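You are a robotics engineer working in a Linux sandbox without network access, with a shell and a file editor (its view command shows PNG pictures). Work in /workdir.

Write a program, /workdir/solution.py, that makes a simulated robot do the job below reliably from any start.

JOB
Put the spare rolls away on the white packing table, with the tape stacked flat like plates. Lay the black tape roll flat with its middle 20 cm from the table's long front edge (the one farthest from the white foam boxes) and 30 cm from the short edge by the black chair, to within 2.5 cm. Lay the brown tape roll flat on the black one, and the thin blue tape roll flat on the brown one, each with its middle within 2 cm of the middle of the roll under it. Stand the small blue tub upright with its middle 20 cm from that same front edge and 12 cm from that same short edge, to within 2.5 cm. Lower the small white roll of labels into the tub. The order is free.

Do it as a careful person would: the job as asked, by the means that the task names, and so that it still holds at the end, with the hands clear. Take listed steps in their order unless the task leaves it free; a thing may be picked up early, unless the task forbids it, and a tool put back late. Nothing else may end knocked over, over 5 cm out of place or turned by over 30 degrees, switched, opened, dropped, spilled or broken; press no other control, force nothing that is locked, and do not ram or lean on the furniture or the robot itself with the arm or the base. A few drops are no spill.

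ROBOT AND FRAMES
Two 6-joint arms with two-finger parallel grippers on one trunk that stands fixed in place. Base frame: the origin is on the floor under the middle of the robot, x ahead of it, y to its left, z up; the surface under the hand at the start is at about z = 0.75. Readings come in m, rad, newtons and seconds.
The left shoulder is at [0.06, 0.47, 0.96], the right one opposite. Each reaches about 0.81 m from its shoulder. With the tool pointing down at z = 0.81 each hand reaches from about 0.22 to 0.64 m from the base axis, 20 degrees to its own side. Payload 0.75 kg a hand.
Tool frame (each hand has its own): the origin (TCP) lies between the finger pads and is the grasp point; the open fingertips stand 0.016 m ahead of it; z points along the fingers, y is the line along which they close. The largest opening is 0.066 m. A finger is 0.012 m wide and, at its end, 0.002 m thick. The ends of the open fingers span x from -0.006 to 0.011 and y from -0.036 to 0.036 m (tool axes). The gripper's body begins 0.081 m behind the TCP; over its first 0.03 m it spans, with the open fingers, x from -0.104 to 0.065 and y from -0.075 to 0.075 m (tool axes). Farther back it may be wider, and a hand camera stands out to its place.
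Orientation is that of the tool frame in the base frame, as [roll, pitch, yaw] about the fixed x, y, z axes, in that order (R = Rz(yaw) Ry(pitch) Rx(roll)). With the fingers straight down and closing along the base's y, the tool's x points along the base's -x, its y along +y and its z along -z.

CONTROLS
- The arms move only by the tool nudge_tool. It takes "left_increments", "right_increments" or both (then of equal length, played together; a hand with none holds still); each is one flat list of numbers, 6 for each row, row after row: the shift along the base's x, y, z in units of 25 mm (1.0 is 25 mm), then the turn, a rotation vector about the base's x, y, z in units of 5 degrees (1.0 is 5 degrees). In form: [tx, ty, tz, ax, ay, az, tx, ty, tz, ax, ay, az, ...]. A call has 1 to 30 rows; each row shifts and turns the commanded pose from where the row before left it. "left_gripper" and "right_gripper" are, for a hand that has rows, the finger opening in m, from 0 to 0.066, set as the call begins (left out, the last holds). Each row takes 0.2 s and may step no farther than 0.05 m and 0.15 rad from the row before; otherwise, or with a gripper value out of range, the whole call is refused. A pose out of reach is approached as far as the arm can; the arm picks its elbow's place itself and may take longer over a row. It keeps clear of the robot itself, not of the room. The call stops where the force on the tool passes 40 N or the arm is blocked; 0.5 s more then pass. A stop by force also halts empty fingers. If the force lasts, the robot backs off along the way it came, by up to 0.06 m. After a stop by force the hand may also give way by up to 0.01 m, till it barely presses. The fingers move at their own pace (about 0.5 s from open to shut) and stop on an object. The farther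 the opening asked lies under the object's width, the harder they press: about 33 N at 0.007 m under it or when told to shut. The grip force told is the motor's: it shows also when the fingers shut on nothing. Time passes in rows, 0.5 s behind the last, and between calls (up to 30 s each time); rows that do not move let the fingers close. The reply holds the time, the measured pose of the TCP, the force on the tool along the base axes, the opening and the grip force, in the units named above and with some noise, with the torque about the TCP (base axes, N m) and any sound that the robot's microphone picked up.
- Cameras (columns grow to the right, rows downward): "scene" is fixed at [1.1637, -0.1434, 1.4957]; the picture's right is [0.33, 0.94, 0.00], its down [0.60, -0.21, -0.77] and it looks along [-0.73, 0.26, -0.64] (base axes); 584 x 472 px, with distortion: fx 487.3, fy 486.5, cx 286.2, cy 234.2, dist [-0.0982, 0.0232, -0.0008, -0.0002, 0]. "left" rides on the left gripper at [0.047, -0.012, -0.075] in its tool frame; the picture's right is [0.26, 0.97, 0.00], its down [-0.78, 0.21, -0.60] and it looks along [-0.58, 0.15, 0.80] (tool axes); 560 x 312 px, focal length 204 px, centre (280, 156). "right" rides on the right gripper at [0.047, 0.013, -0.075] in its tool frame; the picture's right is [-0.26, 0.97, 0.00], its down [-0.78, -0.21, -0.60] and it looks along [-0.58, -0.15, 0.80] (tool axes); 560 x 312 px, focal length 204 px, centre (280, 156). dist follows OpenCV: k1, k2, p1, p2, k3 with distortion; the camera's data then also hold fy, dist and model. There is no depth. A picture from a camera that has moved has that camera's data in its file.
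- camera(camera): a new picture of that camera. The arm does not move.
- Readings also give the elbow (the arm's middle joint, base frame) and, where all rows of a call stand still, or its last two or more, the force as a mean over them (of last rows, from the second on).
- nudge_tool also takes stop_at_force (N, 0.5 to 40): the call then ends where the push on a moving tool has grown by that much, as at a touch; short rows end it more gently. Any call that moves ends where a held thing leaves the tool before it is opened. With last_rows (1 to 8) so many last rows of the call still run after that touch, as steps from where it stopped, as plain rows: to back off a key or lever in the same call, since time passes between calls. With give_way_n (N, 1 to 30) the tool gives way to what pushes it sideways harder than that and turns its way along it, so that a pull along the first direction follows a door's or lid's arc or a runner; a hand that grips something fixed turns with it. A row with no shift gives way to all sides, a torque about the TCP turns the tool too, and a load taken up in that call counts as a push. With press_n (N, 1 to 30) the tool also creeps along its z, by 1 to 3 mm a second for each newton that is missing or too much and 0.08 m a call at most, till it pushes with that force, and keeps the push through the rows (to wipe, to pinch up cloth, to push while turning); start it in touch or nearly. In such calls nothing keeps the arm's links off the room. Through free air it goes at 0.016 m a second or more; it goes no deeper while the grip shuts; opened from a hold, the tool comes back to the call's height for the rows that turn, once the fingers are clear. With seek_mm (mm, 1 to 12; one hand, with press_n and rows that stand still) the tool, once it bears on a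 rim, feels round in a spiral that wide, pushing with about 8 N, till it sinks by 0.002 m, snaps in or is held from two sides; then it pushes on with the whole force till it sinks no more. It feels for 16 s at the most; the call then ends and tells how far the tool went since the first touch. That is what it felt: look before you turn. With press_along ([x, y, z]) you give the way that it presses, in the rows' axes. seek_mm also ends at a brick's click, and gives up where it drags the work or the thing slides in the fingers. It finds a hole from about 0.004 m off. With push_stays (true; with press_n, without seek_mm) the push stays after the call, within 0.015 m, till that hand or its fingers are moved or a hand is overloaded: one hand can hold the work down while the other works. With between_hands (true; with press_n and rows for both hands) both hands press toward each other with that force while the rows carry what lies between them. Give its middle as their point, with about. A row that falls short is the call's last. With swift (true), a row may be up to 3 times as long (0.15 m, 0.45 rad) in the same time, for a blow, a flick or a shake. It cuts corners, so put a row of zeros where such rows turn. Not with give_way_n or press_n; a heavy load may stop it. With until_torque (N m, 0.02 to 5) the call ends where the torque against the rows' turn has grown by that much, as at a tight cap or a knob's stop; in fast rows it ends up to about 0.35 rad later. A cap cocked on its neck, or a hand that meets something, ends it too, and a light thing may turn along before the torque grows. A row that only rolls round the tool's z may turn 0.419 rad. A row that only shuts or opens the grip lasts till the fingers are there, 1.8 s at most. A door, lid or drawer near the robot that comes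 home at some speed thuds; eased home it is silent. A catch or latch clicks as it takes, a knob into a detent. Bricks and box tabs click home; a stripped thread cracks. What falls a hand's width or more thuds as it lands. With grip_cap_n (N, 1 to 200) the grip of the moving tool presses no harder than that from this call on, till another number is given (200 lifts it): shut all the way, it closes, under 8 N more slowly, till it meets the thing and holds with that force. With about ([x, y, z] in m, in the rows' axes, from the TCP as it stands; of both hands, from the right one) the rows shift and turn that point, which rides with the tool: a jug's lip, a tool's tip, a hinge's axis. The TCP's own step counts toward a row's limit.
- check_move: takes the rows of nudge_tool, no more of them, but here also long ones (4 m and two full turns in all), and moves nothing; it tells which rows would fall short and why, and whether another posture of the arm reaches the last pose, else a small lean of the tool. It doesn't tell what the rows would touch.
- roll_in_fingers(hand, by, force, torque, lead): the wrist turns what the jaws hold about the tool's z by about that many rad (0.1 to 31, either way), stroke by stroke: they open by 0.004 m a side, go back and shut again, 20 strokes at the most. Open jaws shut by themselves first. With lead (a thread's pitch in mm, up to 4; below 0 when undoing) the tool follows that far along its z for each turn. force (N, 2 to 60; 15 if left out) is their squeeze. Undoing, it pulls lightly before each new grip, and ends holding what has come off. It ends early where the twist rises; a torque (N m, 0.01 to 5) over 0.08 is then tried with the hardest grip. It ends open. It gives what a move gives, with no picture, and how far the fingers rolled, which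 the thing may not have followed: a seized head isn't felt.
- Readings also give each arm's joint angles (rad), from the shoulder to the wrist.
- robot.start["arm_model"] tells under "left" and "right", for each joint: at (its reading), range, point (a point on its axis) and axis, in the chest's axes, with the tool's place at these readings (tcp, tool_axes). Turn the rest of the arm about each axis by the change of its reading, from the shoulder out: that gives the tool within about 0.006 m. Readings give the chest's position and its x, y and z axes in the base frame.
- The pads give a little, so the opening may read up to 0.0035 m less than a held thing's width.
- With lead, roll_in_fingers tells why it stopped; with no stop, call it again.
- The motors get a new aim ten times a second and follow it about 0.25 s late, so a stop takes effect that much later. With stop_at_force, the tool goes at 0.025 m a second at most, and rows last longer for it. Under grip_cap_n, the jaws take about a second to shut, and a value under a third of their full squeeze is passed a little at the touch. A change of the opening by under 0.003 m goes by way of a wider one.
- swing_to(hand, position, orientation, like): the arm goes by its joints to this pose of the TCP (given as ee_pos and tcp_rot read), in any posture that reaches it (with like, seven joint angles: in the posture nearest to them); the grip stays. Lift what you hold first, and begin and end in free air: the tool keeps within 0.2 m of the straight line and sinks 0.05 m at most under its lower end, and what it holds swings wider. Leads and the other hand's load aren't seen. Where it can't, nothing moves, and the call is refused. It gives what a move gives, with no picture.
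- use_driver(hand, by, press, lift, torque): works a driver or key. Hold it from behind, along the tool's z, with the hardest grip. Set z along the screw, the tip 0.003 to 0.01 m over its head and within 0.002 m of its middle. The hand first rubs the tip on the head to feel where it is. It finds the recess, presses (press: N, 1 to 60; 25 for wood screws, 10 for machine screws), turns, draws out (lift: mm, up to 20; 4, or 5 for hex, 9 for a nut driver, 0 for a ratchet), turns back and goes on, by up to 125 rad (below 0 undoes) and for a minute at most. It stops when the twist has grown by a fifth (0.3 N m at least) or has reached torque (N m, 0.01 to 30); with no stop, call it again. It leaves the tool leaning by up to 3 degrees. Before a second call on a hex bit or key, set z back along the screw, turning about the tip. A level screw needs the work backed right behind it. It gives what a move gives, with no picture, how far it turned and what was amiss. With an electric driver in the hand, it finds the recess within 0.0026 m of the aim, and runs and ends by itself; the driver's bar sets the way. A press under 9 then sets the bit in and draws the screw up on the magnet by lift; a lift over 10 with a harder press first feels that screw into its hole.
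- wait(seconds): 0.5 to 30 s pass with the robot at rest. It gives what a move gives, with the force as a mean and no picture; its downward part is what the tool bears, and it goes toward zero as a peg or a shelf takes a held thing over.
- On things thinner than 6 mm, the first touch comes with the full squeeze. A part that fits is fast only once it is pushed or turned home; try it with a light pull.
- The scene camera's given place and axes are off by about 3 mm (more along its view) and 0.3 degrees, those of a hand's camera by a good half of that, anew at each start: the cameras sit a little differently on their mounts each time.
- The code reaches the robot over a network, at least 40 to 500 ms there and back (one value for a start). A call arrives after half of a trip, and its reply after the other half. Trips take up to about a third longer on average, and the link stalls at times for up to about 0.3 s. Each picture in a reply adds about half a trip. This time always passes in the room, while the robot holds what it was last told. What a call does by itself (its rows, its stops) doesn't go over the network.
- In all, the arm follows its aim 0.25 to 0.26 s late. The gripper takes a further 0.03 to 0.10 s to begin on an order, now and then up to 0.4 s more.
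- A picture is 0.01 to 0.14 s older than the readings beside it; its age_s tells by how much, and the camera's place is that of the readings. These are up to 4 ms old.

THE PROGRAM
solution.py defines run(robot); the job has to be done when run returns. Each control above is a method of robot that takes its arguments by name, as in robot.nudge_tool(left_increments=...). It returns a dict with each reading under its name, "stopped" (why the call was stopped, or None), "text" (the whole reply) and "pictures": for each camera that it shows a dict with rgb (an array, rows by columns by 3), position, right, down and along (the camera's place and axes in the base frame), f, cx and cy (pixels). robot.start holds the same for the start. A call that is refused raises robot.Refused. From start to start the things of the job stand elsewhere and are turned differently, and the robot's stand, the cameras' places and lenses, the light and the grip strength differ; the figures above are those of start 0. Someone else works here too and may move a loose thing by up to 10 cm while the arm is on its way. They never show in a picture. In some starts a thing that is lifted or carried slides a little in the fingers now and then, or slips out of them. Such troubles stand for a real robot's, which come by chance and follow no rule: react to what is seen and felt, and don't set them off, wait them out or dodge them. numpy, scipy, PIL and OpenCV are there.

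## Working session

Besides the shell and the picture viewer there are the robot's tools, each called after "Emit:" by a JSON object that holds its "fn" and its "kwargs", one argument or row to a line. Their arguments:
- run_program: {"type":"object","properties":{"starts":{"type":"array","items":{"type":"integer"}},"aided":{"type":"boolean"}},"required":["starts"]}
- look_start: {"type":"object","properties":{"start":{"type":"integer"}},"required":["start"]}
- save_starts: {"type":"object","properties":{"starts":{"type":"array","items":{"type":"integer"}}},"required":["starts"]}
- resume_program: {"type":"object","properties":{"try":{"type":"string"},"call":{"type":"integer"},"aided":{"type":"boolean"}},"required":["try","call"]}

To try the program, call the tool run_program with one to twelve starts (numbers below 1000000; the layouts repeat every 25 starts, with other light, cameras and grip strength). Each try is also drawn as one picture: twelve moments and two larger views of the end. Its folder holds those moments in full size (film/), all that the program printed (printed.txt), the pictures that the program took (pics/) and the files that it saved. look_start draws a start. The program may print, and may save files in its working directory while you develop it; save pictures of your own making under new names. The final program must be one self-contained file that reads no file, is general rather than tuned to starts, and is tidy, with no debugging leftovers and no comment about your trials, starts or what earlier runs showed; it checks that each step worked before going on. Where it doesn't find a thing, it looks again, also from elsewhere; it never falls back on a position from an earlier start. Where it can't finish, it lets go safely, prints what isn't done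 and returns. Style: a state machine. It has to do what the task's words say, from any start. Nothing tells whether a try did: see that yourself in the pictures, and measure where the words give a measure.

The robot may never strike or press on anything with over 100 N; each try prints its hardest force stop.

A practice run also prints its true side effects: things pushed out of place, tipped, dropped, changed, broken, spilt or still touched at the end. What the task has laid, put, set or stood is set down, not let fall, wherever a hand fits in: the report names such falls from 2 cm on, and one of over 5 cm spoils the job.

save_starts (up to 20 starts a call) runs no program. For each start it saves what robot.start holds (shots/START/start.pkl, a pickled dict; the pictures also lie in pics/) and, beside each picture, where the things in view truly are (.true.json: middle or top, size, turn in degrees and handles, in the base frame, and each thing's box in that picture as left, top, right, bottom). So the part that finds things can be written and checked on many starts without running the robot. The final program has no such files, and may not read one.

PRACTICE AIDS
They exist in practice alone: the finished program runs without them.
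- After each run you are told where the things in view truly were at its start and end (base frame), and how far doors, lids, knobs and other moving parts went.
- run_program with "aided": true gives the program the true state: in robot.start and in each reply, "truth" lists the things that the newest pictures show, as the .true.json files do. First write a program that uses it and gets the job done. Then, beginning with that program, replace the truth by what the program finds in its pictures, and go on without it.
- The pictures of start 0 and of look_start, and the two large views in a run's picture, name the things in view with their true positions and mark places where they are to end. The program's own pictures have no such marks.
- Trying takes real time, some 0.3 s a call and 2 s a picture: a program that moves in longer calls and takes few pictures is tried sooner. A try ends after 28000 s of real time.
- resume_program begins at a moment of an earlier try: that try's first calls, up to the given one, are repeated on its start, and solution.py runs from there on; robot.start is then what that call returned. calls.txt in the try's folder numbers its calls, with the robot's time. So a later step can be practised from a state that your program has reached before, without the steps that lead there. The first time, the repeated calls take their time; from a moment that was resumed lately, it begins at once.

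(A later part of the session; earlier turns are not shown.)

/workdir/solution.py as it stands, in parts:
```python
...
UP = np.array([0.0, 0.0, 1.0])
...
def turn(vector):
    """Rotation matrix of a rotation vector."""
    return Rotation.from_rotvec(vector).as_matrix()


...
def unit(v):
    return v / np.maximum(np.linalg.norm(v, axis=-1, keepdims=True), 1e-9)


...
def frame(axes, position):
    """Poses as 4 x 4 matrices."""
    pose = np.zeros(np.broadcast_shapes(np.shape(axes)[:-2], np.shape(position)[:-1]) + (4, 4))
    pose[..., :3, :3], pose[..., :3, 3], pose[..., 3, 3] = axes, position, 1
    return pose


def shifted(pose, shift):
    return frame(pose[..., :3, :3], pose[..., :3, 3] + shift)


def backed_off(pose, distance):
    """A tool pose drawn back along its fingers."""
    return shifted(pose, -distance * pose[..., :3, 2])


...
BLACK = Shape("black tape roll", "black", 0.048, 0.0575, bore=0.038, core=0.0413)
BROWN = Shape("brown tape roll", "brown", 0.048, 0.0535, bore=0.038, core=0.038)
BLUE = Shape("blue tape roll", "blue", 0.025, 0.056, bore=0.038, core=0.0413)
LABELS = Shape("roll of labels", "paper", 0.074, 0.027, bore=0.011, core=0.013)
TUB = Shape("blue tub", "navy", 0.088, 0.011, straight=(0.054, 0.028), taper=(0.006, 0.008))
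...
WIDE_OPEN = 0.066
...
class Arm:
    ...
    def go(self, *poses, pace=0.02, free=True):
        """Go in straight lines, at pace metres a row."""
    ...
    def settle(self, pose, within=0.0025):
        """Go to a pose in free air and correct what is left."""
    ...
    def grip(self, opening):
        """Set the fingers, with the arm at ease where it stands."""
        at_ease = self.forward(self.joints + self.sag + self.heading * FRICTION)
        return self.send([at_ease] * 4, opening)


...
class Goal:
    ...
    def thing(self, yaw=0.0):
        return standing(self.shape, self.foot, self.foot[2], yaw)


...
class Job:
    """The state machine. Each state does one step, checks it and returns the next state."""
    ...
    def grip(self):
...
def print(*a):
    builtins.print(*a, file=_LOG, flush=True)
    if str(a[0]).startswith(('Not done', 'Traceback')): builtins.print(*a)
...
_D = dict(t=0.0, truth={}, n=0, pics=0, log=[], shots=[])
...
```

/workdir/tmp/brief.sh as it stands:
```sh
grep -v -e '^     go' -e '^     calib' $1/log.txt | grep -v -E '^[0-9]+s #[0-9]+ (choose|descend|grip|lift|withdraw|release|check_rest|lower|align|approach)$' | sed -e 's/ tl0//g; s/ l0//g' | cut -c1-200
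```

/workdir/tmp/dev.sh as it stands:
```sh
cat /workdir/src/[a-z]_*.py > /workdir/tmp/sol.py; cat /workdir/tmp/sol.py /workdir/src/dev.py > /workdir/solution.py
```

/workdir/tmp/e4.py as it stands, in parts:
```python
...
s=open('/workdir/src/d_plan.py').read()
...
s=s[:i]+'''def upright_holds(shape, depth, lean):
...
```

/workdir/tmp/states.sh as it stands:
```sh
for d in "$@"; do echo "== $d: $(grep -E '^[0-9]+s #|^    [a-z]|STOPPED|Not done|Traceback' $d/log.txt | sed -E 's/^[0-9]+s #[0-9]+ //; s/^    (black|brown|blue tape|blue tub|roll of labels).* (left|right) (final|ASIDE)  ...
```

```bash
cd /workdir && cat > src/scen.py <<'E'

# ======================================================== development scenarios (the robot itself upsets things)
_LAY = {(0.32, 0.118): 0, (0.27, 0.158): 1, (0.301, 0.14): 2, (0.325, 0.25): 3, (0.276, 0.186): 4, (0.317, 0.122): 5, (0.311, 0.3): 6, (0.287, 0.176): 7, (0.249, 0.19): 8, (0.264, 0.3): 9, (0.269, 0.224): 10, (0.253, 0.23): 11, (0.318, 0.274): 12, (0.269, 0.309): 13, (0.283, 0.24): 14, (0.309, 0.232): 15, (0.315, 0.119): 16, (0.382, 0.184): 17, (0.34, 0.184): 18, (0.279, 0.118): 19, (0.267, 0.15): 20, (0.291, 0.279): 21, (0.325, 0.2): 22, (0.318, 0.2): 23, (0.271, 0.25): 24}
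_SC = {0: ('drop', LABELS, 0.0), 6: ('drop', BROWN, 0.085), 7: ('drop', BLUE, 0.09), 8: ('drop', LABELS, 0.06),
       9: ('shift', BROWN, 0), 10: ('shift', BLUE, 0), 11: ('tip', LABELS, 0.9), 12: ('tip', LABELS, -0.9), 13: ('drop', TUB, 0.0)}
def _sc():
    if 'sc' not in _D:
        c = _D['truth'][BLACK]['centre']; _D['sc'] = _SC.get(_LAY[c[0], c[1]]); print('SCENARIO', _D['sc'] and (_D['sc'][0], _D['sc'][1].name, *_D['sc'][2:]))
    return _D['sc']
_lower = Job.lower
def lower(s):
    sc = _sc(); m = s.move; a = m.arm
    if sc and sc[0] == 'drop' and s.held is sc[1]:
        _D['sc'] = None
        way = unit((m.thing.centre - m.goal.foot) * [1, 1, 0])
        if s.held is LABELS: way = m.goal.under.axes[:, 1] * np.sign(m.goal.under.axes[:, 1] @ way)
        a.settle(shifted(a.pose, way * sc[2] + (0.03 if s.held is TUB else 0.008) * UP)); a.grip(WIDE_OPEN); a.grip(WIDE_OPEN)
        return s.lost
    return _lower(s)
Job.lower = lower
_align = Job.align
def align(s):
    sc = _sc()
    if sc and sc[0] == 'shift' and s.held is sc[1]:
        _D['sc'] = None; s.table.corner = s.table.corner - _OFF; return s.carry
    return _align(s)
Job.align = align
_OFF = np.array([0.06, -0.03, 0])
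_find_table = find_table
def find_table(*a):
    t = _find_table(*a); sc = _sc()
    if sc and sc[0] == 'shift': t.corner = t.corner + _OFF
    return t
_carry = Job.carry
def carry(s):
    sc = _sc(); a = s.move.arm
    if sc and sc[0] == 'tip' and s.held is sc[1]:
        _D['sc'] = None; p = a.pose
        a.go(frame(turn(sc[2] * p[:3, 0]) @ p[:3, :3], p[:3, 3] + 0.02 * UP)); a.grip(WIDE_OPEN); a.grip(WIDE_OPEN); a.go(backed_off(a.pose, 0.05))
        return s.lost
    return _carry(s)
Job.carry = carry
E
sh tmp/dev.sh; cat src/scen.py >> solution.py; python -c "import ast;ast.parse(open('solution.py').read())"
```

```text
(no output)
```

Emit:
{"fn": "run_program", "kwargs": {
  "starts": [225,206,207,208,209,210,211,212],
  "aided": true
}}

```text
start 225: the program ran to its end; ended at 246 s after 173 calls; force stops 0; side effects: none; picture: runs/011_start225/film.png
truly, at the start (base frame, m): duct tape middle [0.32, 0.118, 0.774], turned 5.0 degrees; front packing table strip top [0.365, 0.247, 0.75], turned -90.0 degrees; packing tape roll middle [0.292, -0.143, 0.774], turned 92.0 degrees; masking tape middle [0.589, 0.04, 0.762], turned -173.0 degrees; blue tub middle [0.615, -0.132, 0.794], turned -90.0 degrees; label roll middle [0.311, -0.018, 0.787], turned 172.0 degrees; blue tray top [0.615, -0.132, 0.754], turned -90.0 degrees; marker pen middle [0.368, 0.4, 0.759], turned -90.0 degrees
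truly, at the end (base frame, m): duct tape middle [0.44, -0.059, 0.774], turned -38.0 degrees; front packing table strip top [0.365, 0.247, 0.75], turned -90.0 degrees; packing tape roll middle [0.444, -0.056, 0.822], turned 93.0 degrees; masking tape middle [0.446, -0.056, 0.858], turned -172.0 degrees; blue tub middle [0.439, -0.235, 0.794], turned -40.0 degrees; label roll middle [0.439, -0.233, 0.791], turned 139.0 degrees

start 206: the program ran to its end; ended at 326 s after 186 calls; force stops 0; side effects: none; picture: runs/011_start206/film.png
truly, at the start (base frame, m): duct tape middle [0.311, 0.3, 0.774], turned -90.0 degrees; front packing table strip top [0.315, 0.447, 0.75], turned -90.0 degrees; packing tape roll middle [0.266, 0.001, 0.774], turned 18.0 degrees; masking tape middle [0.584, 0.236, 0.762], turned 169.0 degrees; blue tub middle [0.503, -0.008, 0.794], turned -90.0 degrees; label roll middle [0.273, 0.182, 0.787], turned 9.0 degrees
truly, at the end (base frame, m): duct tape middle [0.388, 0.139, 0.774], turned -112.0 degrees; front packing table strip top [0.315, 0.447, 0.75], turned -90.0 degrees; packing tape roll middle [0.389, 0.136, 0.822], turned 24.0 degrees; masking tape middle [0.392, 0.134, 0.858], turned 149.0 degrees; blue tub middle [0.389, -0.042, 0.794], turned -154.0 degrees; label roll middle [0.39, -0.045, 0.791], turned -51.0 degrees; kitchen scale tare button middle [0.155, -0.914, 0.839], slid to -0.0 (shut 0.0, open 0.002); crossed-out label middle [-0.009, -0.92, 0.821], turned -90.0 degrees; shipping label middle [-0.063, -0.92, 0.821], turned -90.0 degrees; label backing sheet middle [-0.09, -0.92, 0.82], turned -90.0 degrees; shipping label middle [-0.117, -0.92, 0.821], turned -90.0 degrees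; marker pen middle [0.321, 0.6, 0.759], turned -90.0 degrees; kitchen scale middle [0.21, -1.0, 0.829], turned 180.0 degrees; shipping label middle [-0.171, -0.92, 0.821], turned -90.0 degrees; left grey cupboard door middle [0.073, -0.827, 0.65], turned to 0.0 degrees (shut 0.0, open 108.0)
truly, parts that move: left grey cupboard door turns from 0 (shut) to 108 (open) degrees: 0 at the start, 0 to 0 on the way, 0 at the end; kitchen scale tare button slides from 0 (shut) to 2 (open) mm: -0 at the start, -0 to -0 on the way, -0 at the end

start 207: the program ran to its end; ended at 276 s after 185 calls; force stops 0; side effects: none; picture: runs/011_start207/film.png
truly, at the start (base frame, m): duct tape middle [0.287, 0.176, 0.774], turned -93.0 degrees; front packing table strip top [0.315, 0.297, 0.75], turned -90.0 degrees; packing tape roll middle [0.29, -0.155, 0.774], turned 144.0 degrees; masking tape middle [0.552, 0.095, 0.762], turned -65.0 degrees; blue tub middle [0.592, -0.152, 0.794], turned -90.0 degrees; label roll middle [0.281, 0.034, 0.787], turned -178.0 degrees; blue tray top [0.592, -0.152, 0.754], turned -90.0 degrees; marker pen middle [0.335, 0.45, 0.759], turned -90.0 degrees
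truly, at the end (base frame, m): duct tape middle [0.388, -0.013, 0.774], turned -94.0 degrees; front packing table strip top [0.315, 0.297, 0.75], turned -90.0 degrees; packing tape roll middle [0.39, -0.012, 0.822], turned 164.0 degrees; masking tape middle [0.393, -0.014, 0.858], turned -103.0 degrees; blue tub middle [0.392, -0.185, 0.794], turned -61.0 degrees; label roll middle [0.394, -0.185, 0.791], turned -148.0 degrees; blue tray top [0.392, -0.185, 0.754], turned -61.0 degrees; kitchen scale tare button middle [0.155, -1.064, 0.839], slid to -0.0 (shut 0.0, open 0.002); crossed-out label middle [-0.009, -1.07, 0.821], turned -90.0 degrees; marker pen middle [0.335, 0.45, 0.759], turned -90.0 degrees
truly, parts that move: kitchen scale tare button slides from 0 (shut) to 2 (open) mm: -0 at the start, -0 to -0 on the way, -0 at the end

start 208: the program ran to its end; ended at 383 s after 215 calls; force stops 0; side effects: label roll was dropped, not set down; picture: runs/011_start208/film.png
truly, at the start (base frame, m): duct tape middle [0.249, 0.19, 0.774], turned -179.0 degrees; front packing table strip top [0.315, 0.347, 0.75], turned -90.0 degrees; packing tape roll middle [0.246, -0.105, 0.774], turned -155.0 degrees; masking tape middle [0.573, 0.116, 0.762], turned -76.0 degrees; blue tub middle [0.623, -0.065, 0.794], turned -90.0 degrees; label roll middle [0.241, 0.08, 0.787], turned -2.0 degrees; blue tray top [0.623, -0.065, 0.754], turned -90.0 degrees
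truly, at the end (base frame, m): duct tape middle [0.388, 0.038, 0.774], turned -171.0 degrees; front packing table strip top [0.315, 0.347, 0.75], turned -90.0 degrees; packing tape roll middle [0.39, 0.037, 0.822], turned -142.0 degrees; masking tape middle [0.391, 0.035, 0.858], turned -96.0 degrees; blue tub middle [0.387, -0.145, 0.794], turned -32.0 degrees; label roll middle [0.439, -0.063, 0.777], turned -33.0 degrees; kitchen scale tare button middle [0.155, -1.014, 0.839], slid to -0.0 (shut 0.0, open 0.002); marker pen middle [0.287, 0.5, 0.759], turned -90.0 degrees; crossed-out label middle [-0.009, -1.02, 0.821], turned -90.0 degrees; shipping label middle [-0.063, -1.02, 0.821], turned -90.0 degrees; label backing sheet middle [-0.09, -1.02, 0.82], turned -90.0 degrees; shipping label middle [-0.117, -1.02, 0.821], turned -90.0 degrees; left grey cupboard door middle [0.073, -0.927, 0.65], turned to 0.0 degrees (shut 0.0, open 108.0)
truly, parts that move: left grey cupboard door turns from 0 (shut) to 108 (open) degrees: 0 at the start, 0 to 0 on the way, 0 at the end; kitchen scale tare button slides from 0 (shut) to 2 (open) mm: -0 at the start, -0 to -0 on the way, -0 at the end
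Not done: the roll of labels was not found.

start 209: the program ran to its end; ended at 380 s after 246 calls; force stops 0; side effects: none; picture: runs/011_start209/film.png
truly, at the start (base frame, m): duct tape middle [0.264, 0.3, 0.774], turned -90.0 degrees; front packing table strip top [0.315, 0.447, 0.75], turned -90.0 degrees; packing tape roll middle [0.251, -0.018, 0.774], turned 107.0 degrees; masking tape middle [0.538, 0.229, 0.762], turned -110.0 degrees; blue tub middle [0.576, 0.079, 0.794], turned -90.0 degrees; label roll middle [0.221, 0.165, 0.787], turned -89.0 degrees; marker pen middle [0.274, 0.6, 0.759], turned -90.0 degrees; front teal parcel middle [0.657, 0.499, 0.784]
truly, at the end (base frame, m): duct tape middle [0.388, 0.142, 0.774], turned -58.0 degrees; front packing table strip top [0.315, 0.447, 0.75], turned -90.0 degrees; packing tape roll middle [0.39, 0.141, 0.822], turned 111.0 degrees; masking tape middle [0.393, 0.139, 0.858], turned -138.0 degrees; blue tub middle [0.388, -0.039, 0.794], turned -140.0 degrees; label roll middle [0.389, -0.041, 0.791], turned -139.0 degrees; kitchen scale tare button middle [0.155, -0.914, 0.839], slid to -0.0 (shut 0.0, open 0.002); crossed-out label middle [-0.009, -0.92, 0.821], turned -90.0 degrees; marker pen middle [0.274, 0.6, 0.759], turned -90.0 degrees; shipping label middle [-0.063, -0.92, 0.821], turned -90.0 degrees; label backing sheet middle [-0.09, -0.92, 0.82], turned -90.0 degrees; shipping label middle [-0.117, -0.92, 0.821], turned -90.0 degrees; kitchen scale middle [0.21, -1.0, 0.829], turned 180.0 degrees; shipping label middle [-0.171, -0.92, 0.821], turned -90.0 degrees; left grey cupboard door middle [0.073, -0.827, 0.65], turned to 0.0 degrees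 (shut 0.0, open 108.0)
truly, parts that move: left grey cupboard door turns from 0 (shut) to 108 (open) degrees: 0 at the start, 0 to 0 on the way, 0 at the end; kitchen scale tare button slides from 0 (shut) to 2 (open) mm: -0 at the start, -0 to -0 on the way, -0 at the end

start 210: the program ran to its end; ended at 627 s after 374 calls; force stops 0; side effects: none; picture: runs/011_start210/film.png
truly, at the start (base frame, m): duct tape middle [0.269, 0.224, 0.774], turned 66.0 degrees; front packing table strip top [0.315, 0.397, 0.75], turned -90.0 degrees; packing tape roll middle [0.283, -0.075, 0.774], turned -104.0 degrees; masking tape middle [0.587, 0.175, 0.762], turned 92.0 degrees; blue tub middle [0.536, -0.084, 0.794], turned -90.0 degrees; label roll middle [0.25, 0.088, 0.787], turned -90.0 degrees; blue tray top [0.536, -0.084, 0.754], turned -90.0 degrees
truly, at the end (base frame, m): duct tape middle [0.388, 0.087, 0.774], turned 77.0 degrees; front packing table strip top [0.315, 0.397, 0.75], turned -90.0 degrees; packing tape roll middle [0.39, 0.09, 0.822], turned -81.0 degrees; masking tape middle [0.393, 0.09, 0.858], turned 71.0 degrees; blue tub middle [0.393, -0.088, 0.794], turned -51.0 degrees; label roll middle [0.396, -0.086, 0.791], turned -171.0 degrees; blue tray top [0.393, -0.088, 0.754], turned -51.0 degrees; kitchen scale tare button middle [0.155, -0.964, 0.839], slid to -0.0 (shut 0.0, open 0.002); crossed-out label middle [-0.009, -0.97, 0.821], turned -90.0 degrees; marker pen middle [0.3, 0.538, 0.759], turned -90.0 degrees; shipping label middle [-0.063, -0.97, 0.821], turned -90.0 degrees; label backing sheet middle [-0.09, -0.97, 0.82], turned -90.0 degrees; shipping label middle [-0.117, -0.97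, 0.821], turned -90.0 degrees; left grey cupboard door middle [0.073, -0.877, 0.65], turned to 0.0 degrees (shut 0.0, open 108.0); kitchen scale middle [0.21, -1.05, 0.829], turned 180.0 degrees
truly, parts that move: left grey cupboard door turns from 0 (shut) to 108 (open) degrees: 0 at the start, 0 to 0 on the way, 0 at the end; kitchen scale tare button slides from 0 (shut) to 2 (open) mm: -0 at the start, -0 to -0 on the way, -0 at the end

start 211: the program ran to its end; ended at 307 s after 188 calls; force stops 0; side effects: none; picture: runs/011_start211/film.png
truly, at the start (base frame, m): duct tape middle [0.253, 0.23, 0.774], turned 10.0 degrees; front packing table strip top [0.315, 0.397, 0.75], turned -90.0 degrees; packing tape roll middle [0.27, -0.065, 0.774], turned -90.0 degrees; masking tape middle [0.567, 0.176, 0.762], turned -110.0 degrees; blue tub middle [0.611, -0.096, 0.794], turned -90.0 degrees; label roll middle [0.271, 0.103, 0.787], turned 79.0 degrees
truly, at the end (base frame, m): duct tape middle [0.393, 0.096, 0.774], turned 19.0 degrees; front packing table strip top [0.315, 0.397, 0.75], turned -90.0 degrees; packing tape roll middle [0.393, 0.093, 0.822], turned -67.0 degrees; masking tape middle [0.394, 0.091, 0.858], turned -143.0 degrees; blue tub middle [0.391, -0.08, 0.794], turned -50.0 degrees; label roll middle [0.393, -0.077, 0.791], turned 38.0 degrees; kitchen scale tare button middle [0.155, -0.964, 0.839], slid to -0.0 (shut 0.0, open 0.002); crossed-out label middle [-0.009, -0.97, 0.821], turned -90.0 degrees; shipping label middle [-0.063, -0.97, 0.821], turned -90.0 degrees; marker pen middle [0.3, 0.535, 0.759], turned -90.0 degrees; label backing sheet middle [-0.09, -0.97, 0.82], turned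 -90.0 degrees; shipping label middle [-0.117, -0.97, 0.821], turned -90.0 degrees; left grey cupboard door middle [0.073, -0.877, 0.65], turned to 0.0 degrees (shut 0.0, open 108.0); kitchen scale middle [0.21, -1.05, 0.829], turned 180.0 degrees; shipping label middle [-0.171, -0.97, 0.821], turned -90.0 degrees
truly, parts that move: left grey cupboard door turns from 0 (shut) to 108 (open) degrees: 0 at the start, 0 to 0 on the way, 0 at the end; kitchen scale tare button slides from 0 (shut) to 2 (open) mm: -0 at the start, -0 to -0 on the way, -0 at the end

start 212: the program ran to its end; ended at 1488 s after 660 calls; force stops 1, the hardest at 40 N; side effects: none; picture: runs/011_start212/film.png
truly, at the start (base frame, m): duct tape middle [0.318, 0.274, 0.774], turned -93.0 degrees; front packing table strip top [0.315, 0.447, 0.75], turned -90.0 degrees; packing tape roll middle [0.301, 0.0, 0.774], turned -90.0 degrees; masking tape middle [0.615, 0.235, 0.762], turned 122.0 degrees; blue tub middle [0.571, 0.073, 0.794], turned -90.0 degrees; label roll middle [0.264, 0.151, 0.787], turned 175.0 degrees; blue tray top [0.571, 0.073, 0.754], turned -90.0 degrees
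truly, at the end (base frame, m): duct tape middle [0.388, 0.14, 0.774], turned -114.0 degrees; front packing table strip top [0.315, 0.447, 0.75], turned -90.0 degrees; packing tape roll middle [0.389, 0.125, 0.822], turned -102.0 degrees; masking tape middle [0.397, 0.118, 0.858], turned 58.0 degrees; blue tub middle [0.406, -0.064, 0.794], turned -140.0 degrees; label roll middle [0.409, -0.067, 0.791], turned 119.0 degrees; kitchen scale tare button middle [0.155, -0.914, 0.839], slid to -0.0 (shut 0.0, open 0.002); crossed-out label middle [-0.009, -0.92, 0.821], turned -90.0 degrees; shipping label middle [-0.063, -0.92, 0.821], turned -90.0 degrees; label backing sheet middle [-0.09, -0.92, 0.82], turned -90.0 degrees; marker pen middle [0.331, 0.6, 0.759], turned -90.0 degrees; shipping label middle [-0.117, -0.92, 0.821], turned -90.0 degrees; kitchen scale middle [0.21, -1.0, 0.829], turned 180.0 degrees; left grey cupboard door middle [0.073, -0.827, 0.65], turned to 0.0 degrees (shut 0.0, open 108.0); shipping label middle [-0.171, -0.92, 0.821], turned -90.0 degrees
truly, parts that move: left grey cupboard door turns from 0 (shut) to 108 (open) degrees: 0 at the start, 0 to 0 on the way, 0 at the end; kitchen scale tare button slides from 0 (shut) to 2 (open) mm: -0 at the start, -0 to -0 on the way, -0 at the end
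Not done: the black tape roll was not found.
Not done: the brown tape roll is not in its place.
Not done: the blue tub is not in its place.
Not done: the roll of labels is not in its place.
Not done: the blue tape roll is not in its place.
```

```bash
cd /workdir && grep -h SCENARIO runs/011_*/log.txt; sh tmp/states.sh runs/011_* | cut -c1-2600
```

```text
SCENARIO ('drop', 'brown tape roll', 0.085)
SCENARIO ('drop', 'blue tape roll', 0.09)
SCENARIO ('drop', 'roll of labels', 0.06)
SCENARIO ('shift', 'brown tape roll', 0)
SCENARIO ('shift', 'blue tape roll', 0)
SCENARIO ('tip', 'roll of labels', 0.9)
SCENARIO ('tip', 'roll of labels', -0.9)
SCENARIO ('drop', 'roll of labels', 0.0)
== runs/011_start206: [black left final 0.08 t10] OK [brown left final 0.00 t0] approach descend grip lift carry align lower lost withdraw [brown left final 1.28 t14] OK [blue tub left final 0.57 t20] OK [roll of labels left final 1.21 t20] OK [blue tape left final 0.05 t0] approach descend withdraw [blue tape left final 0.00 t0] OK choose finish 
== runs/011_start207: [black left final 0.08 t0] OK [brown right final 0.04 t0] approach descend withdraw [brown right final 0.03 t0] OK [blue tub right final 0.57 t11] OK [roll of labels right final 0.50 t10] OK [blue tape left final 0.30 t10] approach descend grip lift carry align lower lost withdraw [blue tape left final 0.31 t20] OK choose finish 
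== runs/011_start208: [black left final 0.02 t0] OK [brown left final 0.31 t10] OK [blue tub right final 2.51 t30] OK [roll of labels right final 1.05 t10] approach descend grip lift carry align lower lost withdraw survey search choose [blue tape left final 0.32 t20] OK survey search choose choose finish Not done: the roll of labels was not found. 
== runs/011_start209: [black left final 0.23 t10] OK [brown left final 0.00 t0] approach descend grip lift carry align carry align lower check_rest release withdraw [black left final 0.00 t0] approach descend grip lift carry align lost withdraw [black left final 0.00 t0] OK [brown left final 0.00 t0] approach descend grip lift carry STOP#126(the held thing left ) lost withdraw [brown left final 0.00 t0] OK [blue tub left final 0.46 t20] OK [roll of labels left final 2.28 t10] OK [blue tape left final 0.00 t0] OK choose finish 
== runs/011_start210: [black left final 0.10 t0] OK [brown left final 0.09 t10] OK [blue tub right final 0.22 t11] OK [roll of labels right final 0.97 t10] approach descend withdraw [roll of labels right final 1.18 t20] OK [blue tape left final 0.16 t10] approach descend withdraw [blue tape left final 0.98 t30] approach descend grip lift carry align carry align lower check_rest release withdraw [brown right ASIDE 2.99 t30] OK [black left final 0.04 t0] OK [brown right final 2.86 t30] OK [blue tape left final 0.49 t20] OK [roll of labels right ASIDE 3.02 t20] OK [blue tub right final 0.22 t5] OK [roll of labels right final 1.52 t20] OK choose finish 
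== runs/011_start211: [black left final 0.07 t0] OK [brown left final 0.08 t10] OK [blue tub right final 0.96 t20] approach descend withdraw [blue tub right final 0.84 t21] OK [roll of labels right final 0.80 t20] approach descend grip lift carry lost withdraw [roll of labels right final 0.08 t0] OK [blue tape left final 0.18 t0] OK choose finish 
== runs/011_start212: [black left final 0.03 t0] approach descend withdraw [black left final 0.01 t0] OK [brown left final 0.08 t0] OK [blue tub left final 0.55 t20] OK [roll of labels left final 0.93 t20] approach descend grip lift carry lost withdraw survey search choose [roll of labels left final 0.96 t20] approach descend withdraw survey search choose [roll of labels left final 1.00 t20] approach descend STOP#213(the force on the too) withdraw [roll of labels left final 1.56 t20] approach descend withdraw [roll of labels left final 2.03 t20] approach descend withdraw [roll of labels left final 2.55 t20] approach descend withdraw [roll of labels left final 3.06 t20] approach descend withdraw [roll of labels left final 3.11 t20] OK [brown left ASIDE 0.42 t29] OK [black left final 0.18 t10] OK [brown left final 0.08 t0] approach descend withdraw [brown left final 0.28 t0] approach descend withdraw [brown left final 0.34 t10] OK [blue tape left final 0.44 t10] approach descend withdraw [blue tape left final 0.70 t10] approach descend grip lift carry align rise carry align rise carry align rise carry align lower check_rest release withdraw [blue tape left final 1.48 t30] OK survey search choose [blue tape left ASIDE 1.40 t23] approach descend withdraw survey search choose choose finish Not done: the black tape roll was not found. Not done: the brown tape roll is not in its place. Not done: the blue tub is not in its place. Not done: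 the roll of labels is not in its place. Not done: the blue tape roll is not in its place. 
== runs/011_start225: [black left final 1.29 t20] OK [brown right final 0.04 t0] OK [blue tub right final 0.88 t20] OK [roll of labels right final 0.08 t0] approach descend grip lift carry align lower lost withdraw [roll of labels right final 1.32 t0] OK [blue tape left final 1.34 t30] OK choose finish 
```

View /workdir/runs/011_start212/film.png

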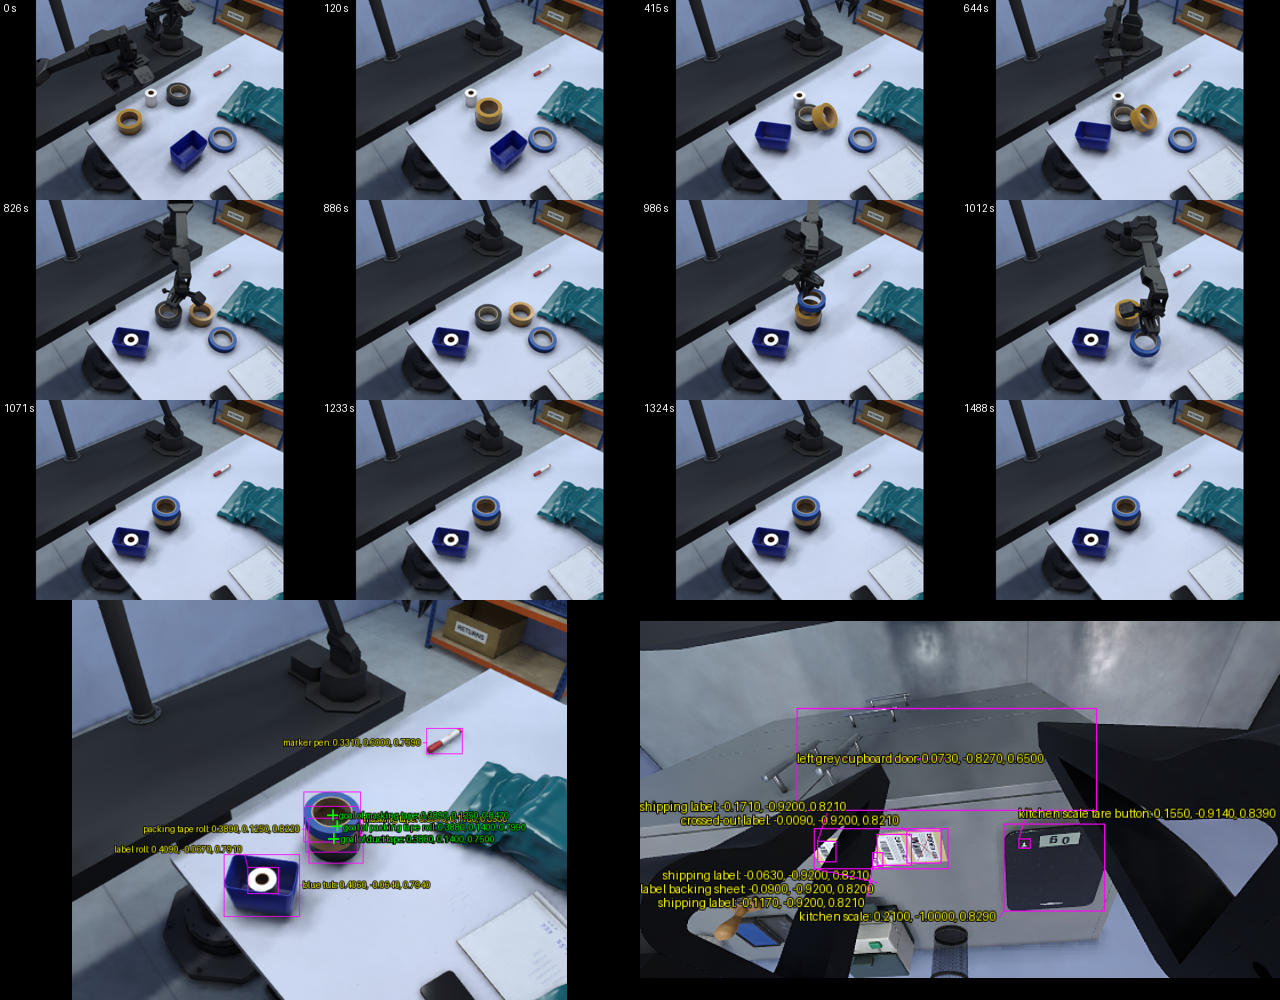

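```bash
cd /workdir && sh tmp/brief.sh runs/011_start212 | awk '/lost/{f=1} f' | sed -e 's/ s1.00//g' | cut -c1-210 | head -90
```

```text
189s #120 lost
192s #122 survey
     find#126 black MISSING | brown q0.67 l45 [ 1.4 -4.4 -0.3] tl45 | blue q0.89 [ 0.6 -3.6  0.5] | navy q0.80 [ 2.7 -4.  -0. ] | paper q0.93 [ 2.6 -5.  -0. ] ['black', 'brown'
     find#127 black MISSING | brown q0.67 l45 [ 1.2 -4.  -0.8] tl45 | blue q0.87 [ 0.6 -3.6  0.5] | navy q0.72 [ 3.9 -3.1 -0. ] | paper q0.91 [ 2.6 -5.  -0. ] []
200s #127 search
     find#130 black q0.44 l91 [ 311.5 -513.3   33.6] ['black']
     find#133 black MISSING []
     find#137 black MISSING []
     find#141 black MISSING []
     find#146 black MISSING []
     find#149 black MISSING []
     find#152 black MISSING []
     find#155 black MISSING []
    roll of labels left final cost 0.96 tilt 20 [268.6 169.  787. ] [392.9 -43.1 754. ]
     find#162 paper q0.89 [ 2.8 -5.1 -0. ] | navy q0.71 [ 3.5 -2.8 -0. ] | blue q0.89 [ 0.6 -3.6  0.5] | brown q0.67 l45 [ 0.9 -3.7 -1.3] tl45 []
     locate#163 paper q0.90 [ 2.1 -5.1  0. ] [-0.5 -0.1  0. ]
390s #168 survey
     find#172 black MISSING | brown q0.67 l45 [ 0.7 -3.4 -1.8] tl45 | blue q0.87 [ 0.6 -3.6  0.5] | navy q0.79 [ 4.  -4.4 -0. ] | paper q0.92 [ 1.9 -4.2 -0. ] ['paper']
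     find#173 black MISSING | brown q0.67 l45 [ 0.5 -3.1 -2.2] tl45 | blue q0.88 [ 0.6 -3.6  0.5] | navy q0.72 [ 4.5 -3.8 -0. ] | paper q0.92 [ 1.9 -4.2 -0. ] []
398s #173 search
     find#176 black q0.47 l92 [ 415.3 -641.6   34. ] ['black']
     find#180 black MISSING []
     find#184 black MISSING []
     find#188 black MISSING []
     find#193 black MISSING []
     find#196 black MISSING []
     find#199 black MISSING []
     find#202 black MISSING []
    roll of labels left final cost 1.00 tilt 20 [302.9 164.8 787. ] [393.5 -43.8 754. ]
     find#209 paper q0.92 [ 2.1 -4.4 -0. ] | navy q0.74 [ 4.6 -3.5 -0. ] | blue q0.89 [ 0.6 -3.6  0.5] | brown q0.67 l45 [ 0.3 -2.9 -2.5] tl45 []
     locate#210 paper q0.93 s0.88 [ 2.3 -4.6  0.6] [ 0.3 -0.5  0.6]
   STOPPED call 213 stopped in row 3 (left hand): the force on the tool passed its limit at 40 N (the readings are from after the stop); the commanded pose is now the measured one
558s #214 survey
     find#218 black q0.80 s0.73 [ 2.2 -3.2 -0. ] | brown q0.66 l37 [ 2.3 -4.1  0.3] tl37 | blue q0.87 [ 0.6 -3.6  0.5] | navy q0.73 [ 4.2 -3.7 -0. ] | paper q0.90 [ 2.9 -4.  -0
    roll of labels left final cost 1.56 tilt 20 [302.9 156.  787. ] [393.2 -43.7 754. ]
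     find#222 brown q0.66 l37 [ 1.9 -3.7 -0.4] tl37 | paper q0.89 [ 3.4 -4.2 -0. ] | black q0.81 s0.73 [ 2.2 -3.2 -0. ] | navy q0.75 [ 4.2 -3.2 -0. ] | blue q0.88 [ 0.6 -3.6  0
     locate#223 paper q0.90 [ 3.  -3.7  0.3] [0.1 0.3 0.3]
584s #228 survey
     find#232 black q0.80 s0.73 [ 2.2 -3.2 -0. ] | brown q0.67 l37 [ 1.9 -3.6 -0.4] tl37 | blue q0.88 [ 0.6 -3.6  0.5] | navy q0.73 [ 3.3 -2.5 -0. ] | paper q0.90 [ 2.9 -4.  -0
    roll of labels left final cost 2.03 tilt 20 [302.9 156.  787. ] [392.3 -42.5 754. ]
     find#236 paper q0.89 [ 3.4 -4.2 -0. ] | black q0.80 s0.72 [ 2.2 -3.3 -0. ] | navy q0.73 [ 3.3 -2.5 -0. ] | blue q0.90 [ 0.6 -3.6  0.5] | brown q0.65 l37 [ 1.6 -3.2 -1. ] t
     locate#237 paper q0.93 [ 3.  -3.8 -0. ] [ 0.1  0.2 -0. ]
     locate#242 paper q0.93 [ 2.9 -3.9  0.2] [-0.   0.2  0.2]
     locate#247 paper q0.93 [ 2.8 -3.6  0.1] [-0.2  0.4  0.1]
     locate#253 paper q0.81 s0.85 [ 1.4 -3.9  0.6] [-1.5  0.1  0.6]
     locate#259 paper q0.86 s0.84 [ 2.  -3.9  0.7] [-1.   0.2  0.7]
628s #265 survey
     find#269 black q0.80 s0.72 [ 2.2 -3.2 -0. ] | brown q0.66 l37 [ 1.6 -3.2 -1. ] tl37 | blue q0.88 [ 0.6 -3.6  0.5] | navy q0.78 [ 3.3 -3.6 -0. ] | paper q0.85 [ 2.4 -4.5 -0
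    roll of labels left final cost 2.55 tilt 20 [301.4 158.5 787. ] [392.3 -43.6 754. ]
     find#273 paper q0.84 [ 2.9 -4.7 -0. ] | navy q0.74 [ 4.3 -3.4 -0. ] | black q0.81 s0.73 [ 2.2 -3.2 -0. ] | blue q0.89 [ 0.6 -3.6  0.5] | brown q0.65 l37 [ 1.4 -2.9 -1.5] t
     locate#274 paper q0.90 [ 2.6 -4.3 -0.2] [ 0.3  0.2 -0.2]
652s #279 survey
     find#283 black q0.80 s0.72 [ 2.2 -3.2 -0. ] | brown q0.66 l37 [ 1.3 -2.9 -1.5] tl37 | blue q0.89 [ 0.6 -3.6  0.5] | navy q0.73 [ 3.7 -2.7 -0. ] | paper q0.85 [ 2.4 -4.5 -0
    roll of labels left final cost 3.06 tilt 20 [301.4 158.5 787. ] [392.7 -42.7 754. ]
     find#287 paper q0.84 [ 2.9 -4.7 -0. ] | navy q0.73 [ 4. -3. -0.] | black q0.81 s0.72 [ 2.2 -3.2 -0. ] | blue q0.90 [ 0.6 -3.6  0.5] | brown q0.66 l37 [ 1.1 -2.6 -2. ] tl37
     locate#288 paper q0.90 [ 2.4 -4.7  0.1] [ 0.1 -0.1  0.1]
     locate#293 paper q0.95 [ 2.  -4.5  0.1] [-0.3 -0.   0.1]
     locate#298 paper q0.95 [ 2.1 -4.4  0.2] [-0.2  0.1  0.2]
     locate#303 paper q0.95 [ 2.1 -4.3  0.2] [-0.3  0.2  0.2]
     locate#308 paper q0.94 [ 2.1 -4.7  0.2] [-0.3 -0.1  0.2]
     locate#313 paper q0.96 [ 2.1 -4.5 -0. ] [-0.2  0.  -0. ]
     locate#318 paper q0.94 [ 2.2 -4.3 -0. ] [-0.2  0.2 -0. ]
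702s #324 survey
     find#328 black q0.80 s0.72 [ 2.2 -3.2 -0. ] | brown q0.66 l37 [ 1.1 -2.6 -2. ] tl37 | blue q0.88 [ 0.6 -3.6  0.5] | navy q0.74 [ 4.1 -4.3 -0. ] | paper q0.88 [ 2.4 -4.3 -0
    roll of labels left final cost 3.11 tilt 20 [301.4 158.7 787. ] [393.1 -44.3 754. ]
     find#332 paper q0.89 [ 2.7 -4.5 -0. ] | navy q0.73 [ 3.1 -2.3 -0. ] | black q0.79 s0.72 [ 2.2 -3.3 -0. ] | blue q0.88 [ 0.6 -3.6  0.5] | brown q0.65 l37 [ 0.9 -2.3 -2.4] t
     locate#333 paper q0.92 [ 2.  -4.5  0.2] [-0.4 -0.2  0.2]
     locate#336 paper q0.95 [ 1.4 -4.8  0.4] [-1.  -0.5  0.4]
     locate#342 paper q0.86 s0.90 [ 1.1 -5.4  0.4] [-1.3 -1.1  0.4]
     hold#345 True [0.82] paper q0.82 s0.79 [ 1.  -5.5  0.5] [10.2  0.6 30.6] [-19.6   0.5] gap 52.5
731s #345 carry
     hold#347 True [0.92] paper q0.92 s0.79 l3 [ 1.6 -1.5  1.5] tl4 [10.2 -0.1 30.6] [-20.1   0.6] gap 52.5
     find#348 navy q0.77 s0.84 [ 1.2 -2.9 -0. ] | black q0.83 s0.72 [ 2.4 -3.3 -0. ] | blue q0.90 [ 0.6 -3.6  0.5] | brown q0.68 l37 [ 0.9 -2.4 -2.4] tl37 []
752s #359 survey
     find#364 black q0.83 s0.74 [ 2.4 -3.3 -0. ] | brown q0.66 l37 [ 0.7 -2.1 -2.7] tl37 | blue q0.87 [ 0.6 -3.6  0.5] | navy q0.75 s0.99 [ 4.8 -3.5 -0. ] | paper q0.95 [ 2.7 -2.6 -0
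    brown tape roll left ASIDE cost 0.42 tilt 29 [452.7 167.9 798.3] [470. 260. 750.]
     find#368 paper q0.94 [ 2.7 -2.6 -0. ] | navy q0.75 s0.99 [ 4.8 -3.5 -0. ] | black q0.84 s0.74 [ 2.4 -3.2 -0. ] | blue q0.91 [ 0.6 -3.7  0.5] | brown q0.66 l37 [ 0.6 -2.  -3. ] t
     locate#369 brown q0.65 s0.69 l37 [ 0.8 -3.   1.8] tl37 [ 0.  -0.8  4.5]
     locate#372 brown q0.71 s0.57 l37 [ 0.9 -3.1  1.1] tl37 [ 0.1 -1.   3.8]
     locate#376 brown q0.72 s0.45 l37 [ 1.1 -3.6  0.7] tl37 [ 0.4 -1.4  3.4]
     hold#379 True [0.72, 0.72, 0.72, 0.72] brown q0.72 s0.37 l36 [ 1.2 -4.2  0.3] tl36 [  1.9 -44.2   7. ] [-9.   1.1] gap 16.5
782s #379 carry
     hold#381 True [0.76] brown q0.76 s0.38 l2 [ 1.8 -3.1 -0. ] tl2 [  2.6 -43.3   7.8] [-6.8  1. ] gap 15.9
     find#382 paper q0.93 [ 2.8 -2.6 -0. ] | black q0.94 [ 2.  -3.5 -0. ] | navy q0.75 s0.99 [ 4.8 -3.5 -0. ] | blue q0.90 [ 0.6 -3.6  0.5] []
793s #389 survey
     find#393 black q0.94 [ 2.  -3.5 -0. ] | brown q0.93 [ 1.9 -4.9 -0. ] | blue q0.88 [ 0.6 -3.6  0.5] | navy q0.75 s0.99 [ 4.8 -3.5 -0. ] | paper q0.95 [ 2.8 -2.6 -0. ] []
    black tape roll left final cost 0.18 tilt 10 [380.  122.5 774. ] [389.  137.7 750. ]
     find#397 paper q0.94 [ 2.7 -2.6 -0. ] | brown q0.92 [ 1.9 -5.  -0. ] | black q0.93 [ 2.1 -3.6 -0. ] | navy q0.75 s0.99 [ 4.8 -3.5 -0. ] | blue q0.89 [ 0.6 -3.6  0.5] []
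     locate#398 black q0.95 s0.68 [ 1.  -4.3  0.3] [-1.  -0.8  0.3]
     locate#402 black q0.92 s0.53 [ 1.3 -4.5 -0.2] [-0.7 -1.  -0.2]
```

```bash
cd /workdir; awk '/#236 /||/find#236/{f=1} /#265 /{f=0} f' runs/011_start212/log.txt | grep -v find | cut -c1-150 | head -40
```

```text
600s #236 descend
     calib ['paper 0.93 1', 'black 0.75 1'] [ 0.8  0.3 -0.  -2.  -1.8 -2.1] [-4.9 -4.2]
     locate#237 paper q0.93 s1.00 l0 [ 3.  -3.8 -0. ] tl0 [ 0.1  0.2 -0. ]
     go#238 miss [-5.   8.1 -1.8] F [-6.5  9.9  2.4] gap 66.0 
     go#239 miss [-2.6 -1.4 -1.3] F [  5.7 -12.9  -3.5] gap 66.0 
     go#240 miss [-2.2  1.8  0.8] F [-4.2 11.3  1.4] gap 66.0 
     go#241 miss [-2.5  4.3 -5.8] F [ 4.4 -5.4 -7.6] gap 66.0 
     calib ['paper 0.93 0', 'black 0.77 2'] [ 0.8  0.3 -0.  -2.  -1.8 -2.1] [-4.9 -4.2]
     locate#242 paper q0.93 s1.00 l0 [ 2.9 -3.9  0.2] tl0 [-0.   0.2  0.2]
     go#243 miss [-1.5 -3.5  5.3] F [ 1.4 -3.4  5. ] gap 66.0 
     go#244 miss [-1.8  1.9 -5.6] F [ 0.8  2.5 -9.1] gap 66.0 
     go#245 miss [-1.9  2.4  2.4] F [-5.2 10.3  2.5] gap 66.0 
     go#246 miss [-1.8 -0.  -2.8] F [  6.2 -12.9  -3.9] gap 66.0 
     calib ['paper 0.93 1', 'black 0.80 2'] [ 0.8  0.3 -0.  -2.  -1.8 -2.1] [-5.  -4.2]
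     locate#247 paper q0.93 s1.00 l0 [ 2.8 -3.6  0.1] tl0 [-0.2  0.4  0.1]
     go#248 miss [-11.    7.8  -1.7] F [-6.6  9.   3.6] gap 66.0 contact?
     go#249 miss [-12.2   7.4  -2.4] F [  5.5 -12.3  -6.7] gap 66.0 
     go#250 miss [-6.9 -0.5  1.2] F [  6.6 -10.6  -6.6] gap 66.0 
     go#251 miss [-3.9 -3.8  3.8] F [ 6.  -9.4 -6.2] gap 66.0 
     go#252 miss [-4.6 -1.6  1.8] F [-1.4  1.9 -7.1] gap 66.0 
     calib ['paper 0.80 2'] [ 0.8  0.3 -0.  -2.  -1.8 -2.1] [-4.9 -4.2]
     locate#253 paper q0.81 s0.85 l0 [ 1.4 -3.9  0.6] tl0 [-1.5  0.1  0.6]
     go#254 miss [-4.8  0.1  0.2] F [ 0.4  1.9 -9.1] gap 66.0 contact?
     go#255 miss [-3.7 -1.5  1.1] F [  6.8 -10.9  -6.5] gap 66.0 
     go#256 miss [-4.1 -1.8  1.2] F [  5.7 -10.8  -5.1] gap 66.0 
     go#257 miss [-4.8 -2.3  1.7] F [  5.9 -10.7  -6.1] gap 66.0 
     go#258 miss [-6.7 -1.8 -0.7] F [-0.4  2.4 -7.8] gap 66.0 
     calib ['paper 0.85 2'] [ 0.8  0.3 -0.1 -2.  -1.8 -2.1] [-4.9 -4.1]
     locate#259 paper q0.86 s0.84 l0 [ 2.  -3.9  0.7] tl0 [-1.   0.2  0.7]
     go#260 miss [-6.1  0.5 -2.1] F [ 0.6  1.5 -5.5] gap 66.0 contact?
     go#261 miss [-4.9  0.5 -2. ] F [  5.1 -10.1  -4.8] gap 66.0 
     go#262 miss [-5.  -0.8 -0.9] F [  4.7 -10.6  -3.3] gap 66.0 
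     go#263 miss [-5.6 -1.5 -1.4] F [-2.1  3.  -7.8] gap 66.0 
     go#264 miss [-8.2  1.4 -3.2] F [ 0.2 -2.7 -5.2] gap 66.0 
626s #264 withdraw
```

```bash
cd /workdir && sh tmp/brief.sh runs/011_start212 | awk '/locate#402/{f=1} f' | sed -e 's/ s1.00//g' -e 's/| paper[^|]*//' -e 's/  */ /g' | cut -c1-190 | grep -v 'locate.*q0.[89]' | tail -62
```

```text
 blue tape roll left final cost 0.70 tilt 10 [615.6 231.4 762.5] [401.1 125.2 846. ]
 find#512 brown q0.86 s0.84 [ 2.1 -3.7 -0. ] | navy q0.76 s0.99 [ 4.8 -3.5 -0. ] | blue q0.93 [ 0.7 -3.8 0.5] []
 hold#525 True [0.88] blue q0.88 s0.48 l1 [ 2.8 -2.5 -0.1] tl1 [ 2. 46.4 6.9] [-10.1 -0.8] gap 16.1
982s #525 carry
 hold#527 True [0.92] blue q0.92 s0.42 l1 [ 3.2 -4.2 -0.2] tl1 [ 1.6 46.2 7.2] [-10.1 -0.8] gap 15.9
 find#528 paper q0.95 [ 2.7 -2.6 0. ] | navy q0.77 s0.99 [ 4.7 -3.4 -0. ] []
990s #532 rise
 hold#534 True [0.93] blue q0.93 s0.40 l6 [ 3.3 -4. -0.7] tl7 [ 1.1 46.3 7. ] [-10.1 -0.7] gap 15.9
 find#535 paper q0.94 [ 2.7 -2.5 0. ] | navy q0.76 s0.99 [ 4.8 -3.5 -0. ] []
991s #535 carry
 hold#537 True [0.95] blue q0.95 s0.41 l3 [ 3. -3.7 0.5] tl4 [ 1.4 46.4 6.8] [-10.1 -0.8] gap 15.9
 find#538 paper q0.94 [ 2.7 -2.6 0. ] | navy q0.76 s0.99 [ 4.8 -3.4 -0. ] []
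998s #542 rise
 hold#544 True [0.91] blue q0.91 s0.40 l7 [ 2.6 -4.1 -0.2] tl7 [ 1.2 46.6 6.4] [-9.9 -0.8] gap 15.9
 find#545 paper q0.94 [ 2.7 -2.6 0. ] | navy q0.76 s0.99 [ 4.8 -3.5 -0. ] []
999s #545 carry
 hold#547 True [0.94] blue q0.94 s0.42 l3 [ 2.8 -3.8 0.4] tl4 [ 1.6 46.3 6.7] [-10. -0.8] gap 15.9
 find#548 paper q0.94 [ 2.7 -2.6 0. ] | navy q0.77 s0.99 [ 4.7 -3.4 -0. ] []
1005s #552 rise
 hold#554 True [0.94] blue q0.94 s0.40 l8 [ 2.6 -4.1 0.1] tl9 [ 0.8 46.4 6.6] [-7.7 -0.9] gap 15.6
 find#555 paper q0.95 [ 2.7 -2.6 0. ] | navy q0.76 s0.99 [ 4.8 -3.5 -0. ] []
1006s #555 carry
 hold#557 True [0.87] blue q0.87 s0.47 l3 [ 3.3 -4.5 0.7] tl3 [ 0.7 46.6 7.3] [-7.2 -0.9] gap 15.6
 find#558 paper q0.94 [ 2.8 -2.6 0. ] | navy q0.76 s0.99 [ 4.8 -3.5 -0. ] []
1022s #567 survey
 find#571 black q0.92 [ 2.3 -3.4 -0. ] | brown q0.87 s0.84 [ 2.8 -3.8 -0. ] | blue q0.76 [ 1.5 -2.8 0.5] | navy q0.76 s0.99 [ 4.8 -3.5 -0. ] 
 blue tape roll left final cost 1.48 tilt 30 [549.5 81.2 762.5] [401.8 125.2 846. ]
 find#575 brown q0.85 s0.84 [ 2.8 -3.8 -0. ] | blue q0.77 [ 1.5 -2.8 0.5] | navy q0.75 s0.99 [ 4.8 -3.4 -0. ] []
 hold#585 True [0.88] blue q0.88 s0.37 l2 [ 2.5 -3.6 -0.3] tl2 [ 5.8 -45.2 4.6] [-28.7 1. ] gap 16.4
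1050s #585 carry
 hold#587 True [0.9] blue q0.90 s0.31 l1 [ 2.4 -4.6 0.1] tl1 [ 5.9 -45.9 4.8] [-28.7 1. ] gap 16.4
 find#588 paper q0.94 [ 2.7 -2.6 0. ] | navy q0.75 s0.99 [ 4.9 -3.5 -0. ] []
1063s #597 survey
 find#601 black MISSING | brown MISSING | blue q0.53 l42 [-39.1 29.7 -57.7] | navy q0.77 s0.99 [ 4.8 -3.4 -0. ] 
 find#602 black MISSING | brown MISSING | blue q0.52 l43 [-39.2 29.6 -57.7] | navy q0.78 s0.99 [ 4.8 -3.4 -0. ] 
1071s #602 search
 find#605 black q0.53 l92 [ 302. -499.4 33.3] | brown MISSING ['black']
 find#608 black MISSING | brown q0.50 l26 [ 72.1 2.9 -23.8] ['brown']
 find#611 black MISSING | brown q0.49 s0.51 l45 [ 0.9 -56. -15.8] ['brown']
 find#614 black MISSING | brown MISSING []
 find#619 black q0.62 s0.35 l59 [ 102.6 -361.8 38.3] | brown q0.58 s0.75 l92 [ 231.1 -535.1 -18.5] ['black', 'brown']
 blue tape roll left ASIDE cost 1.40 tilt 23 [357.8 147.6 800.3] [310. 280. 750.]
 find#625 paper q0.94 [ 2.7 -2.6 0. ] | blue q0.69 s0.55 l41 [-39.1 29.6 -57.7] | navy q0.77 s0.99 [ 4.8 -3.5 -0. ] []
 locate#626 None 
1286s #627 survey
 find#631 black MISSING | brown q0.58 s0.00 l92 [ 231.1 -535.1 -18.5] | blue q0.52 l43 [-39.3 29.7 -57.7] | navy q0.78 s0.99 [ 4.8 -3.5 -0. ] 
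 find#632 black MISSING | brown q0.58 s0.00 l92 [ 231.1 -535.1 -18.5] | blue q0.53 l43 [-39.1 29.6 -57.7] | navy q0.76 s0.99 [ 4.8 -3.4 -0. ] 
1294s #632 search
 find#635 black q0.51 l91 [ 354.7 -565. 33.2] | brown MISSING ['black', 'brown']
 find#638 black MISSING | brown q0.50 l26 [ 74.6 4.4 -23.8] ['brown']
 find#641 black q0.41 s0.00 [-12.6 40.6 97.4] | brown q0.58 s0.00 l92 [ 231.1 -535.1 -18.5] ['black']
 find#644 black MISSING | brown q0.58 s0.00 l92 [ 231.1 -535.1 -18.5] []
 find#649 black MISSING | brown q0.58 s0.76 l92 [ 233.2 -535.9 -18.5] []
 find#652 black MISSING []
 find#655 black MISSING []
 find#658 black MISSING []
1488s #660 finish
Not done: the black tape roll was not found.
Not done: the brown tape roll is not in its place.
Not done: the blue tub is not in its place.
Not done: the roll of labels is not in its place.
Not done: the blue tape roll is not in its place.
```

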